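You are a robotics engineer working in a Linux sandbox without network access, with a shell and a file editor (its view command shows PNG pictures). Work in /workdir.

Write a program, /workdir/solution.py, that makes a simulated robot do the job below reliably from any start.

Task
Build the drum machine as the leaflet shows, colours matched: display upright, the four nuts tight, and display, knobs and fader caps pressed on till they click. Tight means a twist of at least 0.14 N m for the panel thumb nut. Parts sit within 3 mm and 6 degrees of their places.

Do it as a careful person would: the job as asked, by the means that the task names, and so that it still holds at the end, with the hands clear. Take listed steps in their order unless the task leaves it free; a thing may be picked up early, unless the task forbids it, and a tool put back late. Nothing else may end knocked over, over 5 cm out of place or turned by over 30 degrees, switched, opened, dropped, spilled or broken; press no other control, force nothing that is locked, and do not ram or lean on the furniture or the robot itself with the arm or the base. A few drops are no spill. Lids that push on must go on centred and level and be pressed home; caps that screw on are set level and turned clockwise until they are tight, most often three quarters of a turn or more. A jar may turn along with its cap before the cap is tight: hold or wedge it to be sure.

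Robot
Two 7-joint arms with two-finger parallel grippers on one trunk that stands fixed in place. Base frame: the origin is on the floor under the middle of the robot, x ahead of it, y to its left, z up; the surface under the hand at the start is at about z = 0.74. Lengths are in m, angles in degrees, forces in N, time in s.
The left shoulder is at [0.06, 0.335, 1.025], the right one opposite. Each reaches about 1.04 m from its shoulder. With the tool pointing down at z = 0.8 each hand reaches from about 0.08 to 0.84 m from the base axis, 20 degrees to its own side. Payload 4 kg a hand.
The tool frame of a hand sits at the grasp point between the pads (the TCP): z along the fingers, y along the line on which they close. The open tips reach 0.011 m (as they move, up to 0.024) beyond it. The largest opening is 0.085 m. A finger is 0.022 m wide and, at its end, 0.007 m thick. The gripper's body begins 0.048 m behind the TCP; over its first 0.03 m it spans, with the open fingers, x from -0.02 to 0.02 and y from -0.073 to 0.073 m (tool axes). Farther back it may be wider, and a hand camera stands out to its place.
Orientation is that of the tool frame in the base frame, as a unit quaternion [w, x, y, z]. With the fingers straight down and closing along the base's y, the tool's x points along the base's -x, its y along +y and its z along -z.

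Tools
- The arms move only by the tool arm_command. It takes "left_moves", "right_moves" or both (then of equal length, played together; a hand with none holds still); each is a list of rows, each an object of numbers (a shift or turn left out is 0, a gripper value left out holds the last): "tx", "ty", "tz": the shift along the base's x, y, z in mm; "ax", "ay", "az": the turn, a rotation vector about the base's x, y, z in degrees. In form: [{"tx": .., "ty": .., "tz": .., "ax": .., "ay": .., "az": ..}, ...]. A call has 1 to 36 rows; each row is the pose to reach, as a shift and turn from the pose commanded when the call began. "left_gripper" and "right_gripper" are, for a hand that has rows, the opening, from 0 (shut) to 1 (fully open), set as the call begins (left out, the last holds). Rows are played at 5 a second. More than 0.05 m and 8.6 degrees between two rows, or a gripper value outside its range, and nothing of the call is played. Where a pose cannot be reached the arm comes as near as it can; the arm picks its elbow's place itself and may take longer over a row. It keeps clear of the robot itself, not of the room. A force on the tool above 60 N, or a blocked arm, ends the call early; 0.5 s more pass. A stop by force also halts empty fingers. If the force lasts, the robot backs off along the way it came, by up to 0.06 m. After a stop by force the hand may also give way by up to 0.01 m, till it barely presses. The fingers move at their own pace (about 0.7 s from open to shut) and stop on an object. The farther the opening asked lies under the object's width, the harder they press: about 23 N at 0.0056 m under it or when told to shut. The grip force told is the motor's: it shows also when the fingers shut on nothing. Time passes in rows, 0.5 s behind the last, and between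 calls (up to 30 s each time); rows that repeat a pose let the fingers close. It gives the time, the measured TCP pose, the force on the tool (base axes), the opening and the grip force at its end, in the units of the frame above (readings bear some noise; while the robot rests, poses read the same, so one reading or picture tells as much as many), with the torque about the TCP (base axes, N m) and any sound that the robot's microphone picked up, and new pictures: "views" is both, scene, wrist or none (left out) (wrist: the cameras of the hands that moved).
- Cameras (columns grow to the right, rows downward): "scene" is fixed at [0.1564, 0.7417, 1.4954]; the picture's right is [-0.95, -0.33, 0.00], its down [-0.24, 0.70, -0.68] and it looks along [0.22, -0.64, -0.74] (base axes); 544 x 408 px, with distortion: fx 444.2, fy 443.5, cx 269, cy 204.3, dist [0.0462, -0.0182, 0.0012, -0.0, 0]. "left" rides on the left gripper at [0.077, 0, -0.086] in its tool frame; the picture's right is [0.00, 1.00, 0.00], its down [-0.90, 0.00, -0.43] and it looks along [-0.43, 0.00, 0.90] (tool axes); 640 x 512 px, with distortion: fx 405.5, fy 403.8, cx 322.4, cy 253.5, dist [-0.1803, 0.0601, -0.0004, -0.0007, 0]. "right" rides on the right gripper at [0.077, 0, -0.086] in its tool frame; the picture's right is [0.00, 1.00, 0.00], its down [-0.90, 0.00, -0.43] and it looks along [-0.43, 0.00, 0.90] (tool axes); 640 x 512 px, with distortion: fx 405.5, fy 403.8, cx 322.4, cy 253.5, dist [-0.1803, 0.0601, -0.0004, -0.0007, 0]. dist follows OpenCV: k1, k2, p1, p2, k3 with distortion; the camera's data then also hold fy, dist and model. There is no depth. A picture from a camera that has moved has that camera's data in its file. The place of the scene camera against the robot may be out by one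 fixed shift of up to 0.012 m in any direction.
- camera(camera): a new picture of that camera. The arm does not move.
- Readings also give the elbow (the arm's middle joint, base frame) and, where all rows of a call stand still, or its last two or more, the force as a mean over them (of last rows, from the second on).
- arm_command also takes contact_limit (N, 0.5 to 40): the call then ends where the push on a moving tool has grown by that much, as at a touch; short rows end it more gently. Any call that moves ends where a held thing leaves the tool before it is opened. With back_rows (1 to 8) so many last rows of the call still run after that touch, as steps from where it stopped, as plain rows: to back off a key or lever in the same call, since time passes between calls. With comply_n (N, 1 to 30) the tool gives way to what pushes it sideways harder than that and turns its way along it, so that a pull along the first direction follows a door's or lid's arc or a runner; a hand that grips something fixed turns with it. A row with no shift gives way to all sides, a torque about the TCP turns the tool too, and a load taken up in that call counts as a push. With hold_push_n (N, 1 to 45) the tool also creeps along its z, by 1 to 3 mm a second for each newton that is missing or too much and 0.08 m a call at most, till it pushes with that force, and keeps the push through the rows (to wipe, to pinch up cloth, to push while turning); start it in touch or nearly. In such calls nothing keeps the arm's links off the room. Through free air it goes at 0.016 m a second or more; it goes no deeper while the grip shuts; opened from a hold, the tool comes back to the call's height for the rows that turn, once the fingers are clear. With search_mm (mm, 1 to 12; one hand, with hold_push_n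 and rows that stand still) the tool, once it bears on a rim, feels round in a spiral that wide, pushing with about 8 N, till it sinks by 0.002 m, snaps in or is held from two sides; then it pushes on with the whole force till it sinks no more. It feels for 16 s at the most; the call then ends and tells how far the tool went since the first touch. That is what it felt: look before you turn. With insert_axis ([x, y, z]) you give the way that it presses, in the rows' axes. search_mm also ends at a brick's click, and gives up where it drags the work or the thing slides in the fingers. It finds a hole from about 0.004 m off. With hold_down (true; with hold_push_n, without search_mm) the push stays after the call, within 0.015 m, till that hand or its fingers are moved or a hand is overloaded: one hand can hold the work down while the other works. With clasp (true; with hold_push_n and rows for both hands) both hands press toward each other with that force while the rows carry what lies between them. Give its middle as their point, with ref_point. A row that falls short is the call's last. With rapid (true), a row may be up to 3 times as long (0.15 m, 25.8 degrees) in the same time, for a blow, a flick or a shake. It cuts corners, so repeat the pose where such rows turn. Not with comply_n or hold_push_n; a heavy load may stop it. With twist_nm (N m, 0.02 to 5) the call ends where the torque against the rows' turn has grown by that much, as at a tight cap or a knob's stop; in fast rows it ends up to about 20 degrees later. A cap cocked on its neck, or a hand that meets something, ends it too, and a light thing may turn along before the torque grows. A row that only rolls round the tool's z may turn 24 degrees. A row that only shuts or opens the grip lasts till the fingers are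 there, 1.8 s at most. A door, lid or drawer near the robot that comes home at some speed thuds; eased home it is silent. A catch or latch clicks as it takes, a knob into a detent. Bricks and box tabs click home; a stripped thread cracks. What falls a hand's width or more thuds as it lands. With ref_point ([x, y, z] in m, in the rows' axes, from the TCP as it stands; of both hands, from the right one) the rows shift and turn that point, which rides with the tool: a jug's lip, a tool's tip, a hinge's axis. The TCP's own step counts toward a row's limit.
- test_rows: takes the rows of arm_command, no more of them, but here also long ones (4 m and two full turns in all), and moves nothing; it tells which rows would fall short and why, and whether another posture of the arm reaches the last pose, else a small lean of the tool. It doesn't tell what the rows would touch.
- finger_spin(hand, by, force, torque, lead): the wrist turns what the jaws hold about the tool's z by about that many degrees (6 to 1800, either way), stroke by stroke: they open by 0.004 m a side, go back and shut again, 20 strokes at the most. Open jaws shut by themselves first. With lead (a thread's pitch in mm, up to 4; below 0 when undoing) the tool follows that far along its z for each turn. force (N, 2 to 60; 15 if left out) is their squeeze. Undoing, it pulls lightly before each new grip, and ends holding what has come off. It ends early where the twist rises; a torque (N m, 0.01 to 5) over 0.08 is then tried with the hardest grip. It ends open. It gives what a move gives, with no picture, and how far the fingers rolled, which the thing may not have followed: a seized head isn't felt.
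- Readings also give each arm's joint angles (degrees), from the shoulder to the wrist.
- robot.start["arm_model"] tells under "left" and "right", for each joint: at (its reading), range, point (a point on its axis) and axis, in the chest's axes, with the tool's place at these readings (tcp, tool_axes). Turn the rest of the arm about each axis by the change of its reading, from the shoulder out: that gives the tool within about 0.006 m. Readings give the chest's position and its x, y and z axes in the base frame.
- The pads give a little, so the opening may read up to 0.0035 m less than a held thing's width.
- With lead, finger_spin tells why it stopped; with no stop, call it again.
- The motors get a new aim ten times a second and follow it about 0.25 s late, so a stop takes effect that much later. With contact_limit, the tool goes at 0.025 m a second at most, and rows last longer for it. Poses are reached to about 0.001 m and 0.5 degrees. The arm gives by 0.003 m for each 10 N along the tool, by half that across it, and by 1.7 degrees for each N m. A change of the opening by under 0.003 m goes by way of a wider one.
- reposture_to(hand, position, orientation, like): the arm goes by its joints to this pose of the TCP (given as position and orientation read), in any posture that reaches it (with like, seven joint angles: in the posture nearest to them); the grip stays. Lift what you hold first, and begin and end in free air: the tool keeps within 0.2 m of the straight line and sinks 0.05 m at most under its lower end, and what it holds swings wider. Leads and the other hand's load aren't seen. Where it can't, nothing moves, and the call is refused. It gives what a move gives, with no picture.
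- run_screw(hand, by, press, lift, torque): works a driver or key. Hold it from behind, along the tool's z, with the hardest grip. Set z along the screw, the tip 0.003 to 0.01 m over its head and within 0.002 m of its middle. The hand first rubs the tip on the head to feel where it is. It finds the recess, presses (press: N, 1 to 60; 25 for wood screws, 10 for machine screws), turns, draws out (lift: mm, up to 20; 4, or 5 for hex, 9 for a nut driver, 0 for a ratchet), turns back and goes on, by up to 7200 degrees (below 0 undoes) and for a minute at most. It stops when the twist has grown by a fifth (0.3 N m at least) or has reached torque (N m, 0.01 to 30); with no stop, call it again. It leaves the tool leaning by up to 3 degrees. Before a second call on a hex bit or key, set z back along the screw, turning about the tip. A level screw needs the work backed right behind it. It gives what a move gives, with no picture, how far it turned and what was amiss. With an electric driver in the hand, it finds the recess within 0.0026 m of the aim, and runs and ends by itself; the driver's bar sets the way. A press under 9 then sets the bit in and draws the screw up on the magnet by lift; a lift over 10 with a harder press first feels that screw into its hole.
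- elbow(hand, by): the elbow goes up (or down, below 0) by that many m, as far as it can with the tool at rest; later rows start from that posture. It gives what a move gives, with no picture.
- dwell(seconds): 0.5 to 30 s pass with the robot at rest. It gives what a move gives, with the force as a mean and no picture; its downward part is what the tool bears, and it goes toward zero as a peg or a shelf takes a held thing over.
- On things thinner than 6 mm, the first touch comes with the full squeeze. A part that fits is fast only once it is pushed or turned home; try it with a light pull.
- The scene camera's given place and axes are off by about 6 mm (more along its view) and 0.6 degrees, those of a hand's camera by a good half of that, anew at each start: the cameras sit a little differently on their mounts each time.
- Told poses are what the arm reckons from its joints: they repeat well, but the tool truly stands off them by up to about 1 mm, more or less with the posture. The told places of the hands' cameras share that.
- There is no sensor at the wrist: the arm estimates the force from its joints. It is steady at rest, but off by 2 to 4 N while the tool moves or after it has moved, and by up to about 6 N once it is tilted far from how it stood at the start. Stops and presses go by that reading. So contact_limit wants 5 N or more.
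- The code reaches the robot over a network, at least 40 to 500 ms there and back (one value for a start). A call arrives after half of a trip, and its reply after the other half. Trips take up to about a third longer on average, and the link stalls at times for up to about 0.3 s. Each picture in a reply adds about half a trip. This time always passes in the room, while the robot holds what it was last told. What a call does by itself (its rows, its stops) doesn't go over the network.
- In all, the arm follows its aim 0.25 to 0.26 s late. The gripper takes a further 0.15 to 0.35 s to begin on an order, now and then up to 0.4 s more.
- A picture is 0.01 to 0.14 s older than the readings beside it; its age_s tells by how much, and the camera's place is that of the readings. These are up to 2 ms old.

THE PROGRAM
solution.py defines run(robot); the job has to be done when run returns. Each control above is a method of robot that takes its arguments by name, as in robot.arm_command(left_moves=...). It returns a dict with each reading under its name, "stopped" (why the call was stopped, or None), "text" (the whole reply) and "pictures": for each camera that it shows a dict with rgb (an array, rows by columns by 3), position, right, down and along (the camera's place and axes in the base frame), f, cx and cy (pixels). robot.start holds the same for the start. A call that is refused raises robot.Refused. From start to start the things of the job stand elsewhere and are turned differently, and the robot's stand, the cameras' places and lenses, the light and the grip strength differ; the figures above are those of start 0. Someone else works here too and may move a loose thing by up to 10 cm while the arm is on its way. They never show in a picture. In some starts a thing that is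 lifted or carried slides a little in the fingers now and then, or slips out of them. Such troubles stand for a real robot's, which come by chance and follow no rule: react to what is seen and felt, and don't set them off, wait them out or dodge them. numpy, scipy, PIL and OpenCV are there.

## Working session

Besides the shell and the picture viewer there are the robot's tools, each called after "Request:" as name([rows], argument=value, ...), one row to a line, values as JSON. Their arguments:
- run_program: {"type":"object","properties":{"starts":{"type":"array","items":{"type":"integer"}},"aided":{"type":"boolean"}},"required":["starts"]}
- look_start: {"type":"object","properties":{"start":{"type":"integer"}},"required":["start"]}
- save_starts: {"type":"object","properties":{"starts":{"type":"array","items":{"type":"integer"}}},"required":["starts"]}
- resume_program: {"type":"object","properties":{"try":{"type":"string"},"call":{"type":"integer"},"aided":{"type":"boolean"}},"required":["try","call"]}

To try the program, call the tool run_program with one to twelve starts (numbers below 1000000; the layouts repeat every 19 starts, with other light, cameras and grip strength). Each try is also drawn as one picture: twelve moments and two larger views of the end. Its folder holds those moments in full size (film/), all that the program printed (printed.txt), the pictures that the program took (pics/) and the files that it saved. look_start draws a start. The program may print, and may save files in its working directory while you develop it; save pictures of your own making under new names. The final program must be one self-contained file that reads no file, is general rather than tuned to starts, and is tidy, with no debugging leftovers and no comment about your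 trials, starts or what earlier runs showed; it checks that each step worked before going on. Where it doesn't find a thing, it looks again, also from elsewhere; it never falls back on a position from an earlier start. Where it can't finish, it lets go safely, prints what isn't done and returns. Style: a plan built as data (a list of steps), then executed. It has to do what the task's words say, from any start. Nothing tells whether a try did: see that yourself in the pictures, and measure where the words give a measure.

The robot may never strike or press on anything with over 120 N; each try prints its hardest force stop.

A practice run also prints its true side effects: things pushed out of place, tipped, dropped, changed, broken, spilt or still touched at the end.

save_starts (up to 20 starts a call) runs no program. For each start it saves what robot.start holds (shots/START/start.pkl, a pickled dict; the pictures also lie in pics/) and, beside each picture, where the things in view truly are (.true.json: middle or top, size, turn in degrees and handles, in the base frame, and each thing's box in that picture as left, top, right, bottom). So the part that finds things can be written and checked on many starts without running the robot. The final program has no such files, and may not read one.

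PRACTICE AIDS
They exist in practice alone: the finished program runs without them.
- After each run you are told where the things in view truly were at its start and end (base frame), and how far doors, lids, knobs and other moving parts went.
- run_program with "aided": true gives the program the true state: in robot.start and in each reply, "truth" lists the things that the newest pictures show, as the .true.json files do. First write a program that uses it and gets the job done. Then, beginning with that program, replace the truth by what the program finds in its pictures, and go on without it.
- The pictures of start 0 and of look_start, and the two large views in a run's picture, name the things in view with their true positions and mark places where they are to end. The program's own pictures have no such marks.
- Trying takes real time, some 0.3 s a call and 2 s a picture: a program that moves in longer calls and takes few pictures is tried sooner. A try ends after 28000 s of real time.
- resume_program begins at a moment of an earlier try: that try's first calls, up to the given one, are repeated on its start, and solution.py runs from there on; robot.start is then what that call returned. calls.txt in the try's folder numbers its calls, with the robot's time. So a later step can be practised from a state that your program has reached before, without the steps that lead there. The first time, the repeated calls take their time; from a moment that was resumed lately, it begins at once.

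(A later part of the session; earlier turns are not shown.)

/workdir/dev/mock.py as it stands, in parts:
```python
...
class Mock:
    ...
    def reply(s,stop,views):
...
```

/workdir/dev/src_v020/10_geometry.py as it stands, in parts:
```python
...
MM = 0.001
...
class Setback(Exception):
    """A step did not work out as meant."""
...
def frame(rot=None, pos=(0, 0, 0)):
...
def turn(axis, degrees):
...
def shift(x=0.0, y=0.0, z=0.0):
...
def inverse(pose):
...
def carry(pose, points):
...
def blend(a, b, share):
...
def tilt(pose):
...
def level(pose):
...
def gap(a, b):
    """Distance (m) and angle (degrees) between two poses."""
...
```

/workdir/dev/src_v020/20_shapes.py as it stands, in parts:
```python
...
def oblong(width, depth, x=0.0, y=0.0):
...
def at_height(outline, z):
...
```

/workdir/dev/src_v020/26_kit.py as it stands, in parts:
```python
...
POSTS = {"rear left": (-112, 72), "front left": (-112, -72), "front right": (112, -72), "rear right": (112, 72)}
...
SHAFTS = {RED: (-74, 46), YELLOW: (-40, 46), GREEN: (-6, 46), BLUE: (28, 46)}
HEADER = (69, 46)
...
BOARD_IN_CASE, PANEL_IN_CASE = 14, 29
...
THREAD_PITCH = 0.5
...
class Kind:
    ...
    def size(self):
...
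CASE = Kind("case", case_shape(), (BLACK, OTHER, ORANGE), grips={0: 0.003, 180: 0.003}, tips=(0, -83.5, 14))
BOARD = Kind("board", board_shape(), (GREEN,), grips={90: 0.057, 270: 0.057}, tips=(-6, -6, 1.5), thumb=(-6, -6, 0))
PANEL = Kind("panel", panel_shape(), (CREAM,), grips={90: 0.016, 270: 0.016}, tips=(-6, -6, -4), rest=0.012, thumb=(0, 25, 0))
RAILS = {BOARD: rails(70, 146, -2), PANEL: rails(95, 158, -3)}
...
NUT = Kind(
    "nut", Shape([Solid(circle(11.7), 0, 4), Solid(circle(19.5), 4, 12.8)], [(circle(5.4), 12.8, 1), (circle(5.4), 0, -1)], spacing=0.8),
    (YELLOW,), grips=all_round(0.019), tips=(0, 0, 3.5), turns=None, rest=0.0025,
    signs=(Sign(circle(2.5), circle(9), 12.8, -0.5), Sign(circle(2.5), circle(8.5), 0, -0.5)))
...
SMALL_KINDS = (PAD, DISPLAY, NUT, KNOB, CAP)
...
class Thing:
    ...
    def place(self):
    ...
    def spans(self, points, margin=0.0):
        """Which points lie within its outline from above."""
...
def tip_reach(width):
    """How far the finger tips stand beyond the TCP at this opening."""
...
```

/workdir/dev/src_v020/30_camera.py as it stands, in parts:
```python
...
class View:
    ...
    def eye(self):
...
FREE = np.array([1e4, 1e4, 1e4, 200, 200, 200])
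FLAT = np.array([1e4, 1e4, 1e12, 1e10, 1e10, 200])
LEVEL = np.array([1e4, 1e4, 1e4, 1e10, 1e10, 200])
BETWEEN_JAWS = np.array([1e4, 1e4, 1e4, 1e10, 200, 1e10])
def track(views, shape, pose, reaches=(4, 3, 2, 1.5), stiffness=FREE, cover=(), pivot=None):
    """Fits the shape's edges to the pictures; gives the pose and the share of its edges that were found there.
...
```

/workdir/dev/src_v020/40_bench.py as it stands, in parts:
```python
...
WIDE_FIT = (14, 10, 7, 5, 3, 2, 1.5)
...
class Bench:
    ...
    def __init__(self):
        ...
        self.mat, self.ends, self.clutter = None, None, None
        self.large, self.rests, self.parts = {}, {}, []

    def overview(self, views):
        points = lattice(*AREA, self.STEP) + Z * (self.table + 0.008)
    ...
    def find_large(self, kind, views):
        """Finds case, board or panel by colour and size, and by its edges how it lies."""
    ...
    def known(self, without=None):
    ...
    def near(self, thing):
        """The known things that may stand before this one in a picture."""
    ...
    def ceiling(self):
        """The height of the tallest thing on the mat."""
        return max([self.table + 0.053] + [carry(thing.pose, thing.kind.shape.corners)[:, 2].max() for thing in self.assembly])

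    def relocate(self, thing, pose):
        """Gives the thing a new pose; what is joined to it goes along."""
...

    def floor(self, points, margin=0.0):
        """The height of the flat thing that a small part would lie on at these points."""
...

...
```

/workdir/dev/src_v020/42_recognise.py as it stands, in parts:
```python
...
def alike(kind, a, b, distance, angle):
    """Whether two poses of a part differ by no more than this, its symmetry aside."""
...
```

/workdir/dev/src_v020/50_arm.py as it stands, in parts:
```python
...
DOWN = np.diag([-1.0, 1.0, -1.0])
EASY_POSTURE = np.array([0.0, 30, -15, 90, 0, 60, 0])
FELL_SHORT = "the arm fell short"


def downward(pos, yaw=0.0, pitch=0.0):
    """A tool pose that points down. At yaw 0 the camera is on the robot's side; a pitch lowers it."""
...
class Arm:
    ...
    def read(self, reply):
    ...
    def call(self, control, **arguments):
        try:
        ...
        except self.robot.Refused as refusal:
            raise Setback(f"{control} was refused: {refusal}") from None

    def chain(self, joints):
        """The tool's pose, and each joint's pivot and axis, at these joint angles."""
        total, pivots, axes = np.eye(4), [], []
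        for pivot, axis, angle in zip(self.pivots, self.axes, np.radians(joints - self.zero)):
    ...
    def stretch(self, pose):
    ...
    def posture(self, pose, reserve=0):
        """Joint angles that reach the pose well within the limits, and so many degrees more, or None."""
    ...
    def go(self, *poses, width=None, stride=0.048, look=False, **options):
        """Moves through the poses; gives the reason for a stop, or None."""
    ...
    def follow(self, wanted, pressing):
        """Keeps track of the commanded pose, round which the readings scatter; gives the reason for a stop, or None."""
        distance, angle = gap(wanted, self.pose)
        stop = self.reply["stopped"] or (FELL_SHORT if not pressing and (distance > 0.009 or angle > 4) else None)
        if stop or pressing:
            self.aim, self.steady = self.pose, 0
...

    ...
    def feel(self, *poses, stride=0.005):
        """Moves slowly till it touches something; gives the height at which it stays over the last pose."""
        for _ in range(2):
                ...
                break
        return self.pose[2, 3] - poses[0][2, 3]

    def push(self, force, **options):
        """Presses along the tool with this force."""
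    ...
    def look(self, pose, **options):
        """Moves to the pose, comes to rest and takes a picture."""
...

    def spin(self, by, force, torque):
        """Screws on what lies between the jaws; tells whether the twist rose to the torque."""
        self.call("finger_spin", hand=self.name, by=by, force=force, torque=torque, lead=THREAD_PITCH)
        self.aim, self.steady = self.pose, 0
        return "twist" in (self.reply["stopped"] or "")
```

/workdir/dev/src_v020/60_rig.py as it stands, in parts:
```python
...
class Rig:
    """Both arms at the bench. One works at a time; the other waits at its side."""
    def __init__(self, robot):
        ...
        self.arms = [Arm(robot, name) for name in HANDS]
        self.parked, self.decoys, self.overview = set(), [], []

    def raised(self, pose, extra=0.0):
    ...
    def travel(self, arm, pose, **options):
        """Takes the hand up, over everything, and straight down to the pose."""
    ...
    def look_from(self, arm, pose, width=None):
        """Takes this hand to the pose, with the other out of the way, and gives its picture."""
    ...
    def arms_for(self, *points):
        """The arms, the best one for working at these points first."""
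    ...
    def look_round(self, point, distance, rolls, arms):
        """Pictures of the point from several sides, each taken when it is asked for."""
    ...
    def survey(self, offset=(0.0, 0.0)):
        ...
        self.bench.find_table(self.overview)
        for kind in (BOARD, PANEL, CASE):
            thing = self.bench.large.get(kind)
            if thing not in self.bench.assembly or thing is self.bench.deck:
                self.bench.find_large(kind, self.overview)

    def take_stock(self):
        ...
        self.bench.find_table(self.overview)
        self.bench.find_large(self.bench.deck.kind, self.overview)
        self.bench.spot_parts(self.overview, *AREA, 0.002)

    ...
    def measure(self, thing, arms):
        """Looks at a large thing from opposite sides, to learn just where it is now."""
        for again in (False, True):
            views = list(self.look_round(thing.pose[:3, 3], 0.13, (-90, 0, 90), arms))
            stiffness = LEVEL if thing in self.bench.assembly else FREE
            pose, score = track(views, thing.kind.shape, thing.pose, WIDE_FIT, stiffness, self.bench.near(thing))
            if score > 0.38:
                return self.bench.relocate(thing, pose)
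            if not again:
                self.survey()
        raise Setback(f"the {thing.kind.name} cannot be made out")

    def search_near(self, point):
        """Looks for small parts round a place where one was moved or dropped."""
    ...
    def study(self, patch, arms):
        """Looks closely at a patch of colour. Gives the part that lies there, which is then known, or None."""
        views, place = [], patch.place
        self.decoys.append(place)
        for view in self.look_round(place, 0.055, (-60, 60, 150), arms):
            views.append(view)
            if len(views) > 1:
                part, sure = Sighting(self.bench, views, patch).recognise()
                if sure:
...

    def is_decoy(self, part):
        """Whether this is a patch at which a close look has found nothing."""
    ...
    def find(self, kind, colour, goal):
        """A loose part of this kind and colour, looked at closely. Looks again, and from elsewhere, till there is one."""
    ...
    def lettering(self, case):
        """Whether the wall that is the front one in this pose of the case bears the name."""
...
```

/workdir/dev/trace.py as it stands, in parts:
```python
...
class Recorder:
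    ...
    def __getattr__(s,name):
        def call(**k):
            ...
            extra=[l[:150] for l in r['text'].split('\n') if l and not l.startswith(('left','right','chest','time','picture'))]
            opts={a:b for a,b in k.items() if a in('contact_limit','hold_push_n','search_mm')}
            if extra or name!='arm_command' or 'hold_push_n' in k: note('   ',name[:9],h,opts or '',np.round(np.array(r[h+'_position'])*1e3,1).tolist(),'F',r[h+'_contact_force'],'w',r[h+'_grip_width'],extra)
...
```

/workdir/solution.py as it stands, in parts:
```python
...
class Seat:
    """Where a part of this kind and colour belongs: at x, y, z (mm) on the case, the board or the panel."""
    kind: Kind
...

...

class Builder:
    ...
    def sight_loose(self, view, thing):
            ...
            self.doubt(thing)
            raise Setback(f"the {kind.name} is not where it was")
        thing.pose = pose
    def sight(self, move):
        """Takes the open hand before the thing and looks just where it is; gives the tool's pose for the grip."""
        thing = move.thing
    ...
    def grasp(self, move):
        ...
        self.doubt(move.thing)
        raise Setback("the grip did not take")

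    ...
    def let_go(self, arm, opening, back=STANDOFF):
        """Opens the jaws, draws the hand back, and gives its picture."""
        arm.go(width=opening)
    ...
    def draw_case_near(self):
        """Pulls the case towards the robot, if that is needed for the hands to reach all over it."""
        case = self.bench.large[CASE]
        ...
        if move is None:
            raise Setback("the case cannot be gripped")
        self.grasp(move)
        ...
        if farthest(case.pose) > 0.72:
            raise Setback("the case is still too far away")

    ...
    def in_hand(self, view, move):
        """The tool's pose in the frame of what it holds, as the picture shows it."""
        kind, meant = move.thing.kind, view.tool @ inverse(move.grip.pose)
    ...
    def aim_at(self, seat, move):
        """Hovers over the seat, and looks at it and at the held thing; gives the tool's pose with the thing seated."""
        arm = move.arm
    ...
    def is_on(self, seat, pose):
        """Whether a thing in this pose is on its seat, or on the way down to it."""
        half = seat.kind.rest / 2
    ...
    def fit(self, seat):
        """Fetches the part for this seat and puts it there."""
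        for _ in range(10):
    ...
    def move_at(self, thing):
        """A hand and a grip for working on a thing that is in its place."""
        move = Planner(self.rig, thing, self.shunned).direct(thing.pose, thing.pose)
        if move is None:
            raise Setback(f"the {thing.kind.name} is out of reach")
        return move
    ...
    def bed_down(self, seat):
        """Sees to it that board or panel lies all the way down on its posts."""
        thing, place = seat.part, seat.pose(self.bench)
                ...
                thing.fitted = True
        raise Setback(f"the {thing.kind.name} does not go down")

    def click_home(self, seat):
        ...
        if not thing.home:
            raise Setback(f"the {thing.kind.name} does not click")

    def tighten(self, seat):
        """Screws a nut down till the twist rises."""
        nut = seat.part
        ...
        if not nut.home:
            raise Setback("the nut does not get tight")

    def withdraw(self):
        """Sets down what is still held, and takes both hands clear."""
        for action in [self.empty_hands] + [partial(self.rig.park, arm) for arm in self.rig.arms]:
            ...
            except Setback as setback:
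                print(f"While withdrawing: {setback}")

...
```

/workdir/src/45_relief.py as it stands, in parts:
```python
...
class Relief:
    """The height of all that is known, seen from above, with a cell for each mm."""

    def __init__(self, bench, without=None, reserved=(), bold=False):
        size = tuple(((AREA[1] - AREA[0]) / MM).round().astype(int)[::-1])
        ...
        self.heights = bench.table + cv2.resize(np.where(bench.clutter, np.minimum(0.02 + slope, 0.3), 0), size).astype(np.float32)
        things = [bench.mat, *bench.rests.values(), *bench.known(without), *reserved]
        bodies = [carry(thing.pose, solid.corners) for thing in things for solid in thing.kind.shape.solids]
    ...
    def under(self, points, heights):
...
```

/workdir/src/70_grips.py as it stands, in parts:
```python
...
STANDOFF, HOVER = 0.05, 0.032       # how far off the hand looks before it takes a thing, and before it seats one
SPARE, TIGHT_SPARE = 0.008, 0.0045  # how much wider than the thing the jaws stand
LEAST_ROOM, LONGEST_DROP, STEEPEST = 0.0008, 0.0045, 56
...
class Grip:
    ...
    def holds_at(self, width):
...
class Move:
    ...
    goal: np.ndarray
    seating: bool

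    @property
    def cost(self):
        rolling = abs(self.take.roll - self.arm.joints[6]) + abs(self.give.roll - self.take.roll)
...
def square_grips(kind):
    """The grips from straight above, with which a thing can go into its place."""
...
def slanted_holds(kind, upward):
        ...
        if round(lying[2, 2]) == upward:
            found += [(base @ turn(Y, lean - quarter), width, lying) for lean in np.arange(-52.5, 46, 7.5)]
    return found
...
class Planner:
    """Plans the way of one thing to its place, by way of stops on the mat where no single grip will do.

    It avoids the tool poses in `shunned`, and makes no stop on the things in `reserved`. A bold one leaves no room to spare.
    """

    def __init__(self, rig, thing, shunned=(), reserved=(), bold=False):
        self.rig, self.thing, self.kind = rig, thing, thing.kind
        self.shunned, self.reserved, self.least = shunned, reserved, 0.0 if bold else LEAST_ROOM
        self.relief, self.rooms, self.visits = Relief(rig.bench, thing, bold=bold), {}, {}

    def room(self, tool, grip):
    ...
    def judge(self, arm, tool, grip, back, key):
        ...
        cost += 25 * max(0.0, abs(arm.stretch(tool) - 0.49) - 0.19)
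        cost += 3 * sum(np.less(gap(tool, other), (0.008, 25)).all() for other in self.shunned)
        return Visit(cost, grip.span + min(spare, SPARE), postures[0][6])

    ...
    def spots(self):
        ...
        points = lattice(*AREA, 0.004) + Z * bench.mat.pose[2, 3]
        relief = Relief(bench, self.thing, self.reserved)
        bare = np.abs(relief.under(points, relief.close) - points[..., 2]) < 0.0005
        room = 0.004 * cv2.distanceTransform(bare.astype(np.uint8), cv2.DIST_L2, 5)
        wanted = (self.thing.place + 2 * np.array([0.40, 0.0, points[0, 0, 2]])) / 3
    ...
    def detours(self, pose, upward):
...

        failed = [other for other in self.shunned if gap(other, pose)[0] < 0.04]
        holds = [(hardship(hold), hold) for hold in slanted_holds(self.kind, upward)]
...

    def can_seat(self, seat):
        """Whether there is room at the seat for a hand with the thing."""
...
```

```bash
cd /workdir && python3 - <<'E'
import re
def sub(path,old,new,count=1):
    s=open(path).read(); assert old in s,(path,old[:60]); open(path,'w').write(s.replace(old,new,count))

# ---- arm
p='src/50_arm.py'
sub(p,'''FELL_SHORT = "the arm fell short"
''','''ROLL_END = 165
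FELL_SHORT = "the arm fell short"
''')
sub(p,'''            raise Setback(f"{control} was refused: {refusal}") from None
''','''            raise Setback(f"{control} was refused: {refusal}") from None
        if "left the tool" in self.reply["text"]:
            self.aim, self.steady = self.pose, 0
            raise Setback("what the hand held has slipped out")
''')
sub(p,'''        stop = self.reply["stopped"] or (FELL_SHORT if not pressing and (distance > 0.009 or angle > 4) else None)
''','''        short = not pressing and (distance > (0.009 if self.steady else 0.02) or angle > 4)
        stop = self.reply["stopped"] or (FELL_SHORT if short else None)
''')
sub(p,'''        """Moves slowly till it touches something; gives the height at which it stays over the last pose."""''','''        """Moves slowly through the poses till it touches something."""''')
sub(p,'''                break
        return self.pose[2, 3] - poses[0][2, 3]
''','''                break
''')
sub(p,'''    def spin(self, by, force, torque):
        """Screws on what lies between the jaws; tells whether the twist rose to the torque."""
        self.call("finger_spin", hand=self.name, by=by, force=force, torque=torque, lead=THREAD_PITCH)
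''','''    def roll_to(self, pose, angle, **options):
        """Rolls the wrist from this pose till its last joint stands at the angle, clockwise seen from behind; gives the new pose."""
        by = angle - self.side * self.joints[6]
        count = int(abs(by) / 21) + 1
        poses = [pose @ frame(turn(Z, by * k / count)) for k in range(count + 1)]
        return None if self.go(*poses, **options) else poses[-1]

    def wind(self, pose, degrees, opening, torque):
        """Turns what the jaws hold at this pose clockwise, in strokes as long as the wrist allows, unless it resists."""
        while pose is not None:
            stroke = min(degrees, ROLL_END - self.side * self.joints[6])
            pose = self.roll_to(pose, self.side * self.joints[6] + stroke, twist_nm=torque)
            degrees -= stroke
            if pose is None or degrees < 100:
                break
            self.move(width=opening)
            pose = self.roll_to(pose, -ROLL_END)
            self.move(width=0)

    def spin(self, by, torque):
        """Screws on what lies between the jaws; tells whether the twist rose to the torque."""
        self.call("finger_spin", hand=self.name, by=by, force=25, torque=torque, lead=THREAD_PITCH)
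''')

# ---- relief
p='src/45_relief.py'
sub(p,'def __init__(self, bench, without=None, reserved=(), bold=False):','def __init__(self, bench, without=None, bold=False):')
sub(p,'*bench.known(without), *reserved]','*bench.known(without)]')

# ---- kit
p='src/26_kit.py'
sub(p,'rest=0.012, thumb=(0, 25, 0)','rest=0.0115, thumb=(0, 25, 0)')
sub(p,'turns=None, rest=0.0025,','turns=None, rest=0.003,')

# ---- bench
p='src/40_bench.py'
sub(p,'''        self.large, self.rests, self.parts = {}, {}, []
''','''        self.large, self.rests, self.parts = {}, {}, []
        self.front = np.eye(4)      # turns the case's axes so that its lettered wall is the front one
''')
sub(p,'for thing in self.assembly])\n\n    def relocate','for thing in self.known()])\n\n    def relocate')
sub(p,'''    def floor(self, points, margin=0.0):''','''    def follow(self, thing, views, leeway, held=()):
        """Brings the pose of a large thing up to date with these pictures; tells whether they show it within the leeway."""
        reaches = WIDE_FIT if leeway > 0.005 else WIDE_FIT[2:]
        stiffness = LEVEL if thing in self.assembly else FREE
        pose, score = track(views, thing.kind.shape, thing.pose, reaches, stiffness, [*held, *self.near(thing)])
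        found = score > 0.38 and gap(pose, thing.pose)[0] < leeway
        if found:
            self.relocate(thing, pose)
        return found

    def floor(self, points, margin=0.0):''')

# ---- grips
p='src/70_grips.py'
sub(p,'np.arange(-52.5, 46, 7.5)','np.arange(-45, 53, 7.5)')
sub(p,'''    It avoids the tool poses in `shunned`, and makes no stop on the things in `reserved`. A bold one leaves no room to spare.
    """

    def __init__(self, rig, thing, shunned=(), reserved=(), bold=False):
        self.rig, self.thing, self.kind = rig, thing, thing.kind
        self.shunned, self.reserved, self.least = shunned, reserved, 0.0 if bold else LEAST_ROOM
        self.relief, self.rooms, self.visits = Relief(rig.bench, thing, bold=bold), {}, {}
''','''    It makes no stop at points for which `reserved` is true. A bold one leaves no room to spare round the fingers.
    """

    def __init__(self, rig, thing, reserved=None, bold=False):
        self.rig, self.thing, self.kind = rig, thing, thing.kind
        self.reserved, self.least = reserved, 0.0 if bold else LEAST_ROOM
        self.relief, self.rooms, self.visits = Relief(rig.bench, thing, bold), {}, {}
''')
sub(p,'for other in self.shunned)\n','for other in self.rig.shunned)\n')
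sub(p,'for other in self.shunned if','for other in self.rig.shunned if')
sub(p,'''        relief = Relief(bench, self.thing, self.reserved)
        bare = np.abs(relief.under(points, relief.close) - points[..., 2]) < 0.0005
''','''        bare = np.abs(self.relief.under(points, self.relief.close) - points[..., 2]) < 0.0005
        if self.reserved:
            bare &= ~self.reserved(points)
''')
sub(p,'''    def can_seat(self, seat):''','''    def refuge(self, move):
        """Where to set down the thing that is in the hand: on a free spot, or else where it came from."""
        if not move.seating:
            return move.goal
        spots = self.spots if self.kind in SMALL_KINDS else []
        goals = (frame(turn(Z, yaw), spot) for spot in spots for yaw in range(0, 360, 30))
        return next((goal for goal in goals if self.visit(move.arm, goal @ move.grip.pose, move.grip, STANDOFF)), self.thing.pose)

    def can_seat(self, seat):''')
sub(p,'''    seating: bool

''','''    seating: bool
    lifted: bool = False

''')

# ---- rig
p='src/60_rig.py'
sub(p,'''        self.parked, self.decoys, self.overview = set(), [], []
''','''        self.parked, self.overview = set(), []
        self.studied, self.decoys = [], []      # places that were looked at closely, and those where nothing was
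        self.shunned = []                       # tool poses at which a grip has failed
''')
sub(p,'''        for kind in (BOARD, PANEL, CASE):
            thing = self.bench.large.get(kind)
            if thing not in self.bench.assembly or thing is self.bench.deck:
                self.bench.find_large(kind, self.overview)
''','''        loose = [kind for kind in (BOARD, PANEL, CASE) if self.bench.large.get(kind) not in self.bench.assembly]
        for kind in loose:
            self.bench.find_large(kind, self.overview)
        deck = self.bench.deck
        if not any(deck.spans(self.bench.large[kind].place, 0.05) for kind in loose):
            self.bench.find_large(deck.kind, self.overview)
''')
sub(p,'''        self.bench.find_large(self.bench.deck.kind, self.overview)
        self.bench.spot_parts''','''        self.bench.find_large(self.bench.deck.kind, self.overview)
        self.bench.spot_parts''')
sub(p,'''        """Looks at a large thing from opposite sides, to learn just where it is now."""
        for again in (False, True):
            views = list(self.look_round(thing.pose[:3, 3], 0.13, (-90, 0, 90), arms))
            stiffness = LEVEL if thing in self.bench.assembly else FREE
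            pose, score = track(views, thing.kind.shape, thing.pose, WIDE_FIT, stiffness, self.bench.near(thing))
            if score > 0.38:
                return self.bench.relocate(thing, pose)
            if not again:
''','''        """Looks at a large thing from opposite sides, to learn just where it is now, and where the case under it is."""
        case = self.bench.large[CASE]
        for again in (False, True):
            views = list(self.look_round(thing.pose[:3, 3], 0.13, (-90, 0, 90), arms))
            if self.bench.follow(thing, views, 0.04):
                if thing not in self.bench.assembly and case.spans(thing.place):
                    self.bench.follow(case, views, 0.01)
                return
            if not again:
''')
sub(p,'''        views, place = [], patch.place
        self.decoys.append(place)
        for view in self.look_round(place, 0.055, (-60, 60, 150), arms):
            views.append(view)
            if len(views) > 1:
                part, sure''','''        views, place, deck = [], patch.place, self.bench.deck
        earlier = sum(np.linalg.norm(place - other) < 0.015 for other in self.studied)
        rolls, distance = ((-60, 60, 150), (-125, -5, 115))[earlier % 2], (0.055, 0.07)[earlier // 2 % 2]
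        self.studied.append(place)
        self.decoys.append(place)
        for view in self.look_round(place, distance, rolls, arms):
            views.append(view)
            if len(views) > 1:
                if deck.spans(place):
                    self.bench.follow(deck, views, 0.005)
                part, sure''')
E
cat > src/80_builder.py <<'E'


# ---------------------------------------------------------------- handling one thing

JAMMED = 0.0017     # a hand that stops this far from where it was sent has met something


class Hands:
    """Takes things up and lays them down, and knows what is in the jaws."""

    def __init__(self, rig):
        self.rig, self.bench = rig, rig.bench
        self.held = None

    def doubt(self, thing):
        """Gives up what is known of how this thing lies, so that it is looked at again."""
        if thing.kind not in SMALL_KINDS:
            self.rig.measure(thing, self.rig.arms_for(thing.place))
        elif not thing.fitted:
            thing.kind, thing.pose = None, shift(*thing.place)

    def confirm(self, thing, view, held=()):
        """Brings a thing's pose up to date with a close picture; it is a setback if that shows it elsewhere."""
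        if thing in self.bench.assembly:
            thing = self.bench.deck
        kind = thing.kind
        if kind in SMALL_KINDS:
            pose, score = track([view], kind.shape, thing.pose, CLOSE_FIT, FLAT, self.bench.near(thing), shift(*thing.place))
            if kind.turns is None and tilt(pose) < 7:
                pose = frame(thing.pose[:3, :3], pose[:3, 3])
            found = score > 0.3 and alike(kind, pose, thing.pose, 0.004, 12)
            thing.pose = pose if found else thing.pose
        else:
            found = self.bench.follow(thing, [view], 0.005 if thing is self.bench.deck else 0.012, held)
        if not found:
            self.empty()
            self.doubt(thing)
            raise Setback(f"the {kind.name} is not where it was")

    def sight(self, move):
        """Takes the open hand before the thing and looks just where it is; gives the tool's pose for the grip."""
        thing = move.thing
        self.confirm(thing, self.rig.look_from(move.arm, thing.pose @ move.grip.pose @ shift(z=-STANDOFF), move.take.opening))
        return thing.pose @ move.grip.pose

    def grasp(self, move):
        """Shuts the jaws on the thing; gives the tool's pose."""
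        arm, tool = move.arm, self.sight(move)
        arm.feel(tool @ shift(z=0.005 - STANDOFF), tool)
        self.held = move
        if gap(arm.pose, tool)[0] < JAMMED and not arm.go(width=0) and move.grip.holds_at(arm.width):
            return tool
        self.rig.shunned.append(tool)
        self.empty()
        raise Setback("the grip did not take")

    def pick_up(self, move):
        self.grasp(move)
        move.lifted = True
        move.arm.move(shift(z=0.015) @ move.arm.aim, stride=0.008)

    def let_go(self, opening):
        """Opens the jaws, draws the hand back, and gives its picture."""
        arm, self.held = self.held.arm, None
        arm.go(width=opening)
        away = arm.aim @ shift(z=-STANDOFF)
        arm.go(blend(arm.aim, away, 0.15), blend(arm.aim, away, 0.4), away, away, away, look=True)
        return arm.view()

    def lay_down(self, pose, opening):
        move = self.held
        tool = pose @ move.grip.pose
        self.rig.travel(move.arm, shift(z=HOVER) @ tool)
        move.arm.feel(tool, stride=0.004)
        move.thing.pose = pose
        self.let_go(opening)
        self.doubt(move.thing)

    def shift_aside(self, move):
        self.pick_up(move)
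        self.lay_down(move.goal, move.give.opening)

    def empty(self):
        """Lets go of what is held, or sets it down; looks for it if it has slipped out."""
        move = self.held
        if move is None:
            return
        arm, thing = move.arm, move.thing
        opening = max(arm.width + TIGHT_SPARE, move.take.opening)
        if not move.lifted:
            self.let_go(opening)
            return self.doubt(thing)
        if not arm.go(width=0) and arm.width > 0.004:
            return self.lay_down(Planner(self.rig, thing).refuge(move), opening)
        self.held, fallen = None, level(arm.pose @ inverse(move.grip.pose))
        arm.go(shift(z=0.06) @ arm.aim)
        if thing.kind in SMALL_KINDS:
            self.bench.parts.remove(thing)
            self.rig.search_near(fallen[:3, 3])
        else:
            thing.pose = frame(fallen[:3, :3], np.r_[fallen[:2, 3], self.bench.rests[thing.kind].pose[2, 3]])
            self.doubt(thing)

    def clear(self, zone, near, but=None):
        """Looks closely at one patch for which `zone` is true, or else takes one loose part out of it; tells whether it did."""
        parts = [part for part in self.bench.parts if not (part.fitted or part is but or self.rig.is_decoy(part)) and zone(part.place)]
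        for part in sorted(parts, key=lambda part: (part.kind is not None, np.linalg.norm(part.place - near))):
            if part.kind is None:
                self.rig.study(part, self.rig.arms_for(part.place))
                return True
            move = Planner(self.rig, part, zone).removal()
            if move:
                self.shift_aside(move)
                return True
        return False

    def grip_seen(self, view):
        """The tool's pose in the frame of what it holds, as the picture shows it."""
        kind, meant = self.held.thing.kind, view.tool @ inverse(self.held.grip.pose)
        if kind in SMALL_KINDS:
            starts = [shift(z=-slide) @ meant for slide in (0, 0.003, 0.006)]
            fits = [track([view], kind.shape, start, CLOSE_FIT, BETWEEN_JAWS, pivot=frame(view.tool[:3, :3], start[:3, 3])) for start in starts]
            seen, score = max(fits, key=lambda fit: fit[1])
            way, down, across = view.aside(kind, seen, meant), view.aside(kind, shift(z=-MM) @ meant, meant), view.tool[:3, 1]
            slide = MM * (way @ down) / (down @ down)
            pose = shift(*(across * (way @ across) - Z * slide if slide > 0.002 else way)) @ meant
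        else:
            pose, score = track([view], kind.shape, meant, WIDE_FIT)
            seen = pose
        if score < 0.3 or gap(pose, meant)[0] > (0.006 if kind in SMALL_KINDS else 0.012) or gap(seen, meant)[1] > 7:
            raise Setback(f"the {kind.name} has slid in the fingers")
        return inverse(pose) @ view.tool

    def move_at(self, thing):
        """A hand and a grip for working on a thing that is in its place."""
        move = Planner(self.rig, thing).direct(thing.pose, thing.pose) or Planner(self.rig, thing, bold=True).direct(thing.pose, thing.pose)
        if move is None:
            raise Setback(f"the {thing.kind.name} is out of reach")
        return move

    def press(self, thing, arm, force):
        """Presses on the thing from above with the shut fingers; gives how far over its known top they stay."""
        tips = level(thing.pose) @ shift(*np.array(thing.kind.thumb) * MM + Z * tip_reach(0))
        poses = [tips @ frame(turn(Z, spin) @ DOWN) for spin in (90, 270)]
        tool = max(poses, key=lambda pose: arm.posture(pose) is not None)
        self.rig.look_from(arm, shift(z=0.025) @ tool, 0)
        arm.feel(shift(z=thing.kind.rest * (thing.kind in SMALL_KINDS)) @ tool, stride=0.003)
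        arm.push(force)
        height = arm.pose[2, 3] - tool[2, 3]
        arm.move(shift(z=STANDOFF) @ arm.aim)
        return height


# ---------------------------------------------------------------- building

@dataclass(eq=False)
class Seat:
    """Where a part of this kind and colour belongs: at x, y, z (mm) on the case, the board or the panel."""
    kind: Kind
    colour: int
    base: Kind
    at: tuple
    part: Thing = None
    jammed: bool = False    # what sits there has to come off and go on anew

    def pose(self, bench):
        base = bench.large[self.base].pose
        return (base @ bench.front if self.base is CASE else base) @ shift(*np.array(self.at) * MM)


class Builder:
    """The steps of the job. Each raises a Setback unless it has seen, felt or heard that it worked."""

    def __init__(self, robot):
        self.rig = Rig(robot)
        self.bench, self.hands = self.rig.bench, Hands(self.rig)

    def survey(self):
        self.rig.survey()

    def tune_camera(self, hand):
        self.rig.tune_camera(hand)

    def take_stock(self):
        self.rig.take_stock()

    def draw_case_near(self):
        """Pulls the case towards the robot, if that is needed for the hands to reach all over it."""
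        case = self.bench.large[CASE]
        spots = np.array([*POSTS.values(), *SHAFTS.values(), HEADER])
        spots = at_height(np.r_[spots, -spots], PANEL_IN_CASE + 28)

        def farthest(pose):
            return max(min(arm.stretch(downward(spot + Z * HOVER)) for arm in self.rig.arms) for spot in carry(pose, spots))

        if farthest(case.pose) < 0.719 or case is not self.bench.deck:
            return
        way = next((way for way in np.arange(0.005, 0.12, 0.002) if farthest(case.pose @ shift(y=-way)) < 0.715), 0.12) + 0.004
        goal, lane = case.pose @ shift(y=-way), [Thing(CASE, case.pose @ shift(y=-share * way)) for share in (0, 1)]
        for _ in range(20):
            if not self.hands.clear(lambda points: lane[0].spans(points) | lane[1].spans(points, 0.03), case.place):
                break
        move = Planner(self.rig, case).direct(case.pose, goal)
        if move is None:
            raise Setback("the case cannot be gripped")
        self.hands.grasp(move)
        move.arm.go(goal @ move.grip.pose, stride=0.003)
        case.pose = level(move.arm.pose @ inverse(move.grip.pose))
        self.hands.let_go(0.015)
        self.rig.measure(case, [move.arm])
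        if farthest(case.pose) > 0.719:
            raise Setback("the case is still too far away")

    def tell_front(self):
        """Notes which of the case's long walls is the lettered one."""
        self.bench.front = frame(turn(Z, 0 if self.rig.lettering(self.bench.large[CASE].pose) else 180))

    def aim_at(self, seat, move, spin):
        """Hovers over the seat, and looks at it and at the held thing; gives the tool's pose with the thing seated."""
        view = self.rig.look_from(move.arm, shift(z=HOVER) @ seat.pose(self.bench) @ spin @ move.grip.pose)
        grip = self.hands.grip_seen(view)
        if seat.kind in SMALL_KINDS:
            self.hands.confirm(self.bench.deck, view, [Thing(seat.kind, view.tool @ inverse(grip))])
        else:
            grip = self.hands.grip_seen(move.arm.look(shift(z=HOVER - 0.002) @ seat.pose(self.bench) @ grip, stride=0.005))
        return seat.pose(self.bench) @ spin @ grip

    def lower(self, seat, move, spin):
        """Lowers the held thing onto its seat, pushing and feeling round if need be; tells whether it went down."""
        arm, rest, snaps = move.arm, seat.kind.rest, move.arm.snaps
        resting = shift(z=rest) @ self.aim_at(seat, move, spin)
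        arm.feel(shift(z=HOVER - rest - 0.003) @ resting, shift(z=-0.001) @ resting, stride=0.0035)
        for options in ({}, {"search_mm": 3}):
            if arm.pose[2, 3] - resting[2, 3] > JAMMED and arm.snaps == snaps:
                arm.push(10, **options)
        return arm.pose[2, 3] - resting[2, 3] < 2.5 * JAMMED or arm.snaps > snaps

    def insert(self, seat, move):
        """Takes the thing to its seat, presses it if it is one that clicks, and lets go; gives the picture after that."""
        arm, thing, kind = move.arm, move.thing, seat.kind
        spin = inverse(seat.pose(self.bench)) @ move.goal
        if kind not in SMALL_KINDS:
            self.rig.measure(self.bench.large[CASE], [arm])
        self.hands.pick_up(move)
        snaps = arm.snaps
        if not any(self.lower(seat, move, spin) for _ in range(2)):
            raise Setback(f"the {kind.name} does not go into its place")
        for options in ({}, {"search_mm": 2}):
            if kind.push and arm.snaps == snaps:
                arm.push(kind.push, **options)
        thing.pose, thing.home = seat.pose(self.bench) @ spin, kind.push > 0 and arm.snaps > snaps
        return self.hands.let_go(move.grip.width + (TIGHT_SPARE if kind in SMALL_KINDS else SPARE))

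    def is_on(self, seat, pose):
        """Whether a thing in this pose is on its seat, or on the way down to it."""
        half = seat.kind.rest / 2
        off = inverse(seat.pose(self.bench)) @ pose
        return alike(seat.kind, off, shift(z=half), 0.0035 + half, 5) and np.linalg.norm(off[:2, 3]) < 0.0022

    def looks_seated(self, seat, thing, view):
        """Whether this one picture leaves no doubt that the small part is on its seat."""
        if not self.bench.follow(self.bench.deck, [view], 0.005, [thing]):
            return False
        meant = shift(z=seat.kind.rest) @ seat.pose(self.bench)
        pose, score = track([view], seat.kind.shape, meant, CLOSE_FIT, LEVEL, self.bench.near(thing))
        return score > 0.35 and np.linalg.norm(view.aside(seat.kind, pose, meant)) < 0.0015 and alike(seat.kind, pose, meant, 0.005, 5)

    def accept(self, seat, thing):
        thing.fitted, seat.part = True, thing
        if seat.kind in SMALL_KINDS:
            thing.pose = seat.pose(self.bench)

    def reject(self, seat, reason):
        """Marks the part on this seat as one to take off and put on again."""
        thing, seat.part, seat.jammed = seat.part, None, True
        thing.fitted = False
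        self.hands.doubt(thing)
        raise Setback(f"the {seat.kind.name} {reason}")

    def advance(self, seat):
        """Does the next thing that brings a part nearer to this seat."""
        kind, deck = seat.kind, self.bench.deck
        thing = self.rig.find(kind, seat.colour, seat.pose(self.bench)[:3, 3]) if kind in SMALL_KINDS else self.bench.large[kind]
        place, jammed, seat.jammed = Thing(kind, seat.pose(self.bench)), seat.jammed, False
        if self.is_on(seat, thing.pose) and not jammed:
            return self.accept(seat, thing)
        if self.hands.clear(lambda points: deck.spans(points) & place.spans(points, 0.04), place.place, thing):
            return
        move = Planner(self.rig, thing).next_move(place.pose)
        if move is None and self.hands.clear(partial(thing.spans, margin=0.05), thing.place, thing):
            return
        move = move or Planner(self.rig, thing, bold=True).next_move(place.pose)
        if move is None:
            self.hands.doubt(thing)
            raise Setback(f"there is no way to bring the {kind.name} to its place")
        if not move.seating:
            return self.hands.shift_aside(move)
        view = self.insert(seat, move)
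        if kind not in SMALL_KINDS:
            self.rig.measure(thing, [move.arm])
        elif thing.home or self.looks_seated(seat, thing, view):
            self.accept(seat, thing)
        else:
            self.hands.doubt(thing)
            self.rig.study(thing, [move.arm])

    def fit(self, seat):
        """Fetches the part for this seat and puts it there."""
        for _ in range(12):
            if seat.part is None:
                self.advance(seat)
        if seat.part is None:
            raise Setback(f"the {seat.kind.name} is not in its place yet")

    def bed_down(self, seat):
        """Sees to it that board or panel lies all the way down on its posts."""
        thing, arm = seat.part, self.rig.arms_for(seat.part.place)[0]
        for force in (8, 15, 22, None):
            corners = carry(inverse(seat.pose(self.bench)) @ thing.pose, at_height(oblong(*thing.kind.size[:2] / MM), 0))
            if corners[:, 2].max() < 0.002:
                thing.pose = level(thing.pose)
                return
            if force:
                self.hands.press(thing, arm, force)
                thing.fitted, seat.part = False, None
                self.rig.measure(thing, [arm])
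                self.accept(seat, thing)
        self.reject(seat, "does not go down")

    def click_home(self, seat):
        """Presses a part that has not clicked yet till it does, or is felt to be all the way down."""
        thing = seat.part
        for force in (22, 30):
            if not thing.home:
                move = self.hands.move_at(thing)
                self.hands.sight(move)
                snaps = move.arm.snaps
                height = self.hands.press(thing, move.arm, force)
                thing.home = move.arm.snaps > snaps or (force == 30 and height < JAMMED)
        if not thing.home:
            self.reject(seat, "does not click")

    def tighten(self, seat):
        """Screws a nut down till the twist rises."""
        nut = seat.part
        move = self.hands.move_at(nut)
        move.grip = Grip(square_grips(NUT)[0].pose if False else move.grip.pose, move.grip.width, move.grip.span)
        arm, tool = move.arm, self.hands.grasp(move)
        arm.wind(tool, 360 * NUT.rest / MM / THREAD_PITCH - 150, move.take.opening, TIGHT)
        for torque in (TIGHT, TIGHT, TIGHT - 0.03, TIGHT - 0.04):
            if not nut.home:
                nut.home = arm.spin(720, torque)
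                arm.move(shift(z=tool[2, 3] - arm.aim[2, 3]) @ arm.aim)
        self.hands.let_go(move.take.opening)
        if not nut.home:
            self.reject(seat, "does not get tight")

    def withdraw(self):
        """Sets down what is still held, and takes both hands clear."""
        for action in [self.hands.empty] + [partial(self.rig.park, arm) for arm in self.rig.arms]:
            try:
                action()
            except Setback as setback:
                print(f"While withdrawing: {setback}")
E
```

```text
(no output)
```

```bash
cd /workdir && grep -h -i "rolled\|twist\|spin" runs/01[2-5]*/printed.txt | cut -c1-330 | head -30; grep -n "finger_spin" runs/01[2-5]*/calls.txt | cut -c1-200 | tail -12
```

```text
[426.4]   spin {'by': 360, 'force': 15, 'torque': 0.2, 'lead': 0.8}: p [ 0.4585 -0.0719  0.8068] hd -179.77 tilt 0.11 F [2.5 1.5 0.3] T [-0.15, 0.61, -0.12] w 0.0284 0.0 ['fingers rolled: 360.0', 'strokes: 4']
[489.5]   spin {'by': 1080, 'force': 15, 'torque': 0.2, 'lead': 0.8}: p [ 0.4585 -0.0716  0.8051] hd -0.23 tilt 0.62 F [1.6 3.1 1.1] T [-0.28, 0.3, -0.04] w 0.0284 0.1 ['fingers rolled: 900.0', 'strokes: 6']
[560.2]   spin {'by': 720, 'force': 25, 'torque': 0.2, 'lead': 0.5}: p [ 0.4584 -0.072   0.8043] hd 180.0 tilt 0.97 F [3.3 1.5 0.9] T [-0.11, 0.48, -0.12] w 0.0288 0.0 ['fingers rolled: 720.0', 'strokes: 6']
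    j7 -31.0 ['stopped', 'text', 'time', 'chest position', 'chest axes', 'fingers rolled', 'strokes', 'pictures'] None
[588.8]   spin {'by': 720, 'force': 25, 'torque': 0.2, 'lead': 0.5}: p [ 0.4584 -0.072   0.8033] hd 149.15 tilt 0.77 F [1.  4.1 0.7] T [-0.56, 0.14, -0.02] w 0.0288 0.0 ['fingers rolled: 193.0', 'strokes: 4', 'stopped: the twist at the wrist rose to the torque asked for']
    j7 -54.5 ['stopped', 'text', 'time', 'chest position', 'chest axes', 'fingers rolled', 'strokes', 'pictures'] the twist at the wrist rose to the torque asked for
[604.0]   spin {'by': 90, 'force': 25, 'torque': 0.15, 'lead': 0.5}: p [ 0.4584 -0.072   0.803 ] hd 147.23 tilt 0.47 F [1.3 4.6 1.5] T [-0.57, 0.25, -0.06] w 0.0284 0.1 ['fingers rolled: 1.0', 'strokes: 2', 'stopped: the twist at the wrist rose to the torque asked for']
[617.4]   spin {'by': 90, 'force': 25, 'torque': 0.2, 'lead': 0.5}: p [ 0.4586 -0.0722  0.8028] hd 143.53 tilt 0.26 F [1.2 3.2 0.5] T [-0.39, 0.21, -0.05] w 0.0284 0.0 ['fingers rolled: 2.0', 'strokes: 2', 'stopped: the twist at the wrist rose to the torque asked for']
[627.1]   spin {'by': 90, 'force': 25, 'torque': 0.3, 'lead': 0.5}: p [ 0.4585 -0.0717  0.8028] hd 53.49 tilt 0.47 F [2.4 2.1 4. ] T [-0.17, 0.39, 0.11] w 0.0284 0.1 ['fingers rolled: 90.0', 'strokes: 2']
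[643.6]   spin {'by': 90, 'force': 25, 'torque': 0.45, 'lead': 0.5}: p [ 0.4586 -0.0722  0.8028] hd 23.65 tilt 0.51 F [2.6 2.9 2.2] T [-0.45, 0.46, -0.09] w 0.0284 0.0 ['fingers rolled: 90.0', 'strokes: 2']
[666.4]   spin {'by': 90, 'force': 25, 'torque': 0.7, 'lead': 0.5}: p [ 0.4581 -0.0723  0.8028] hd 53.59 tilt 0.62 F [2.2 2.  1.6] T [-0.28, 0.35, -0.11] w 0.0295 0.1 ['fingers rolled: 90.0', 'strokes: 2']
[682.0]   spin {'by': 90, 'force': 25, 'torque': 1.2, 'lead': 0.5}: p [ 0.4577 -0.0721  0.8027] hd 24.24 tilt 0.57 F [ 2.9 -0.5  1.5] T [0.08, 0.37, -0.02] w 0.0288 0.1 ['fingers rolled: 90.0', 'strokes: 2']
runs/014_start0/calls.txt:198:198 666.4 s finger_spin
runs/014_start0/calls.txt:200:200 682.0 s finger_spin
runs/015_start0/calls.txt:181:181 426.4 s finger_spin
runs/015_start0/calls.txt:183:183 489.5 s finger_spin
runs/015_start0/calls.txt:185:185 560.2 s finger_spin
runs/015_start0/calls.txt:187:187 588.8 s finger_spin
runs/015_start0/calls.txt:190:190 604.0 s finger_spin
runs/015_start0/calls.txt:192:192 617.4 s finger_spin
runs/015_start0/calls.txt:194:194 627.1 s finger_spin
runs/015_start0/calls.txt:196:196 643.6 s finger_spin
runs/015_start0/calls.txt:198:198 666.4 s finger_spin
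runs/015_start0/calls.txt:200:200 682.0 s finger_spin
```

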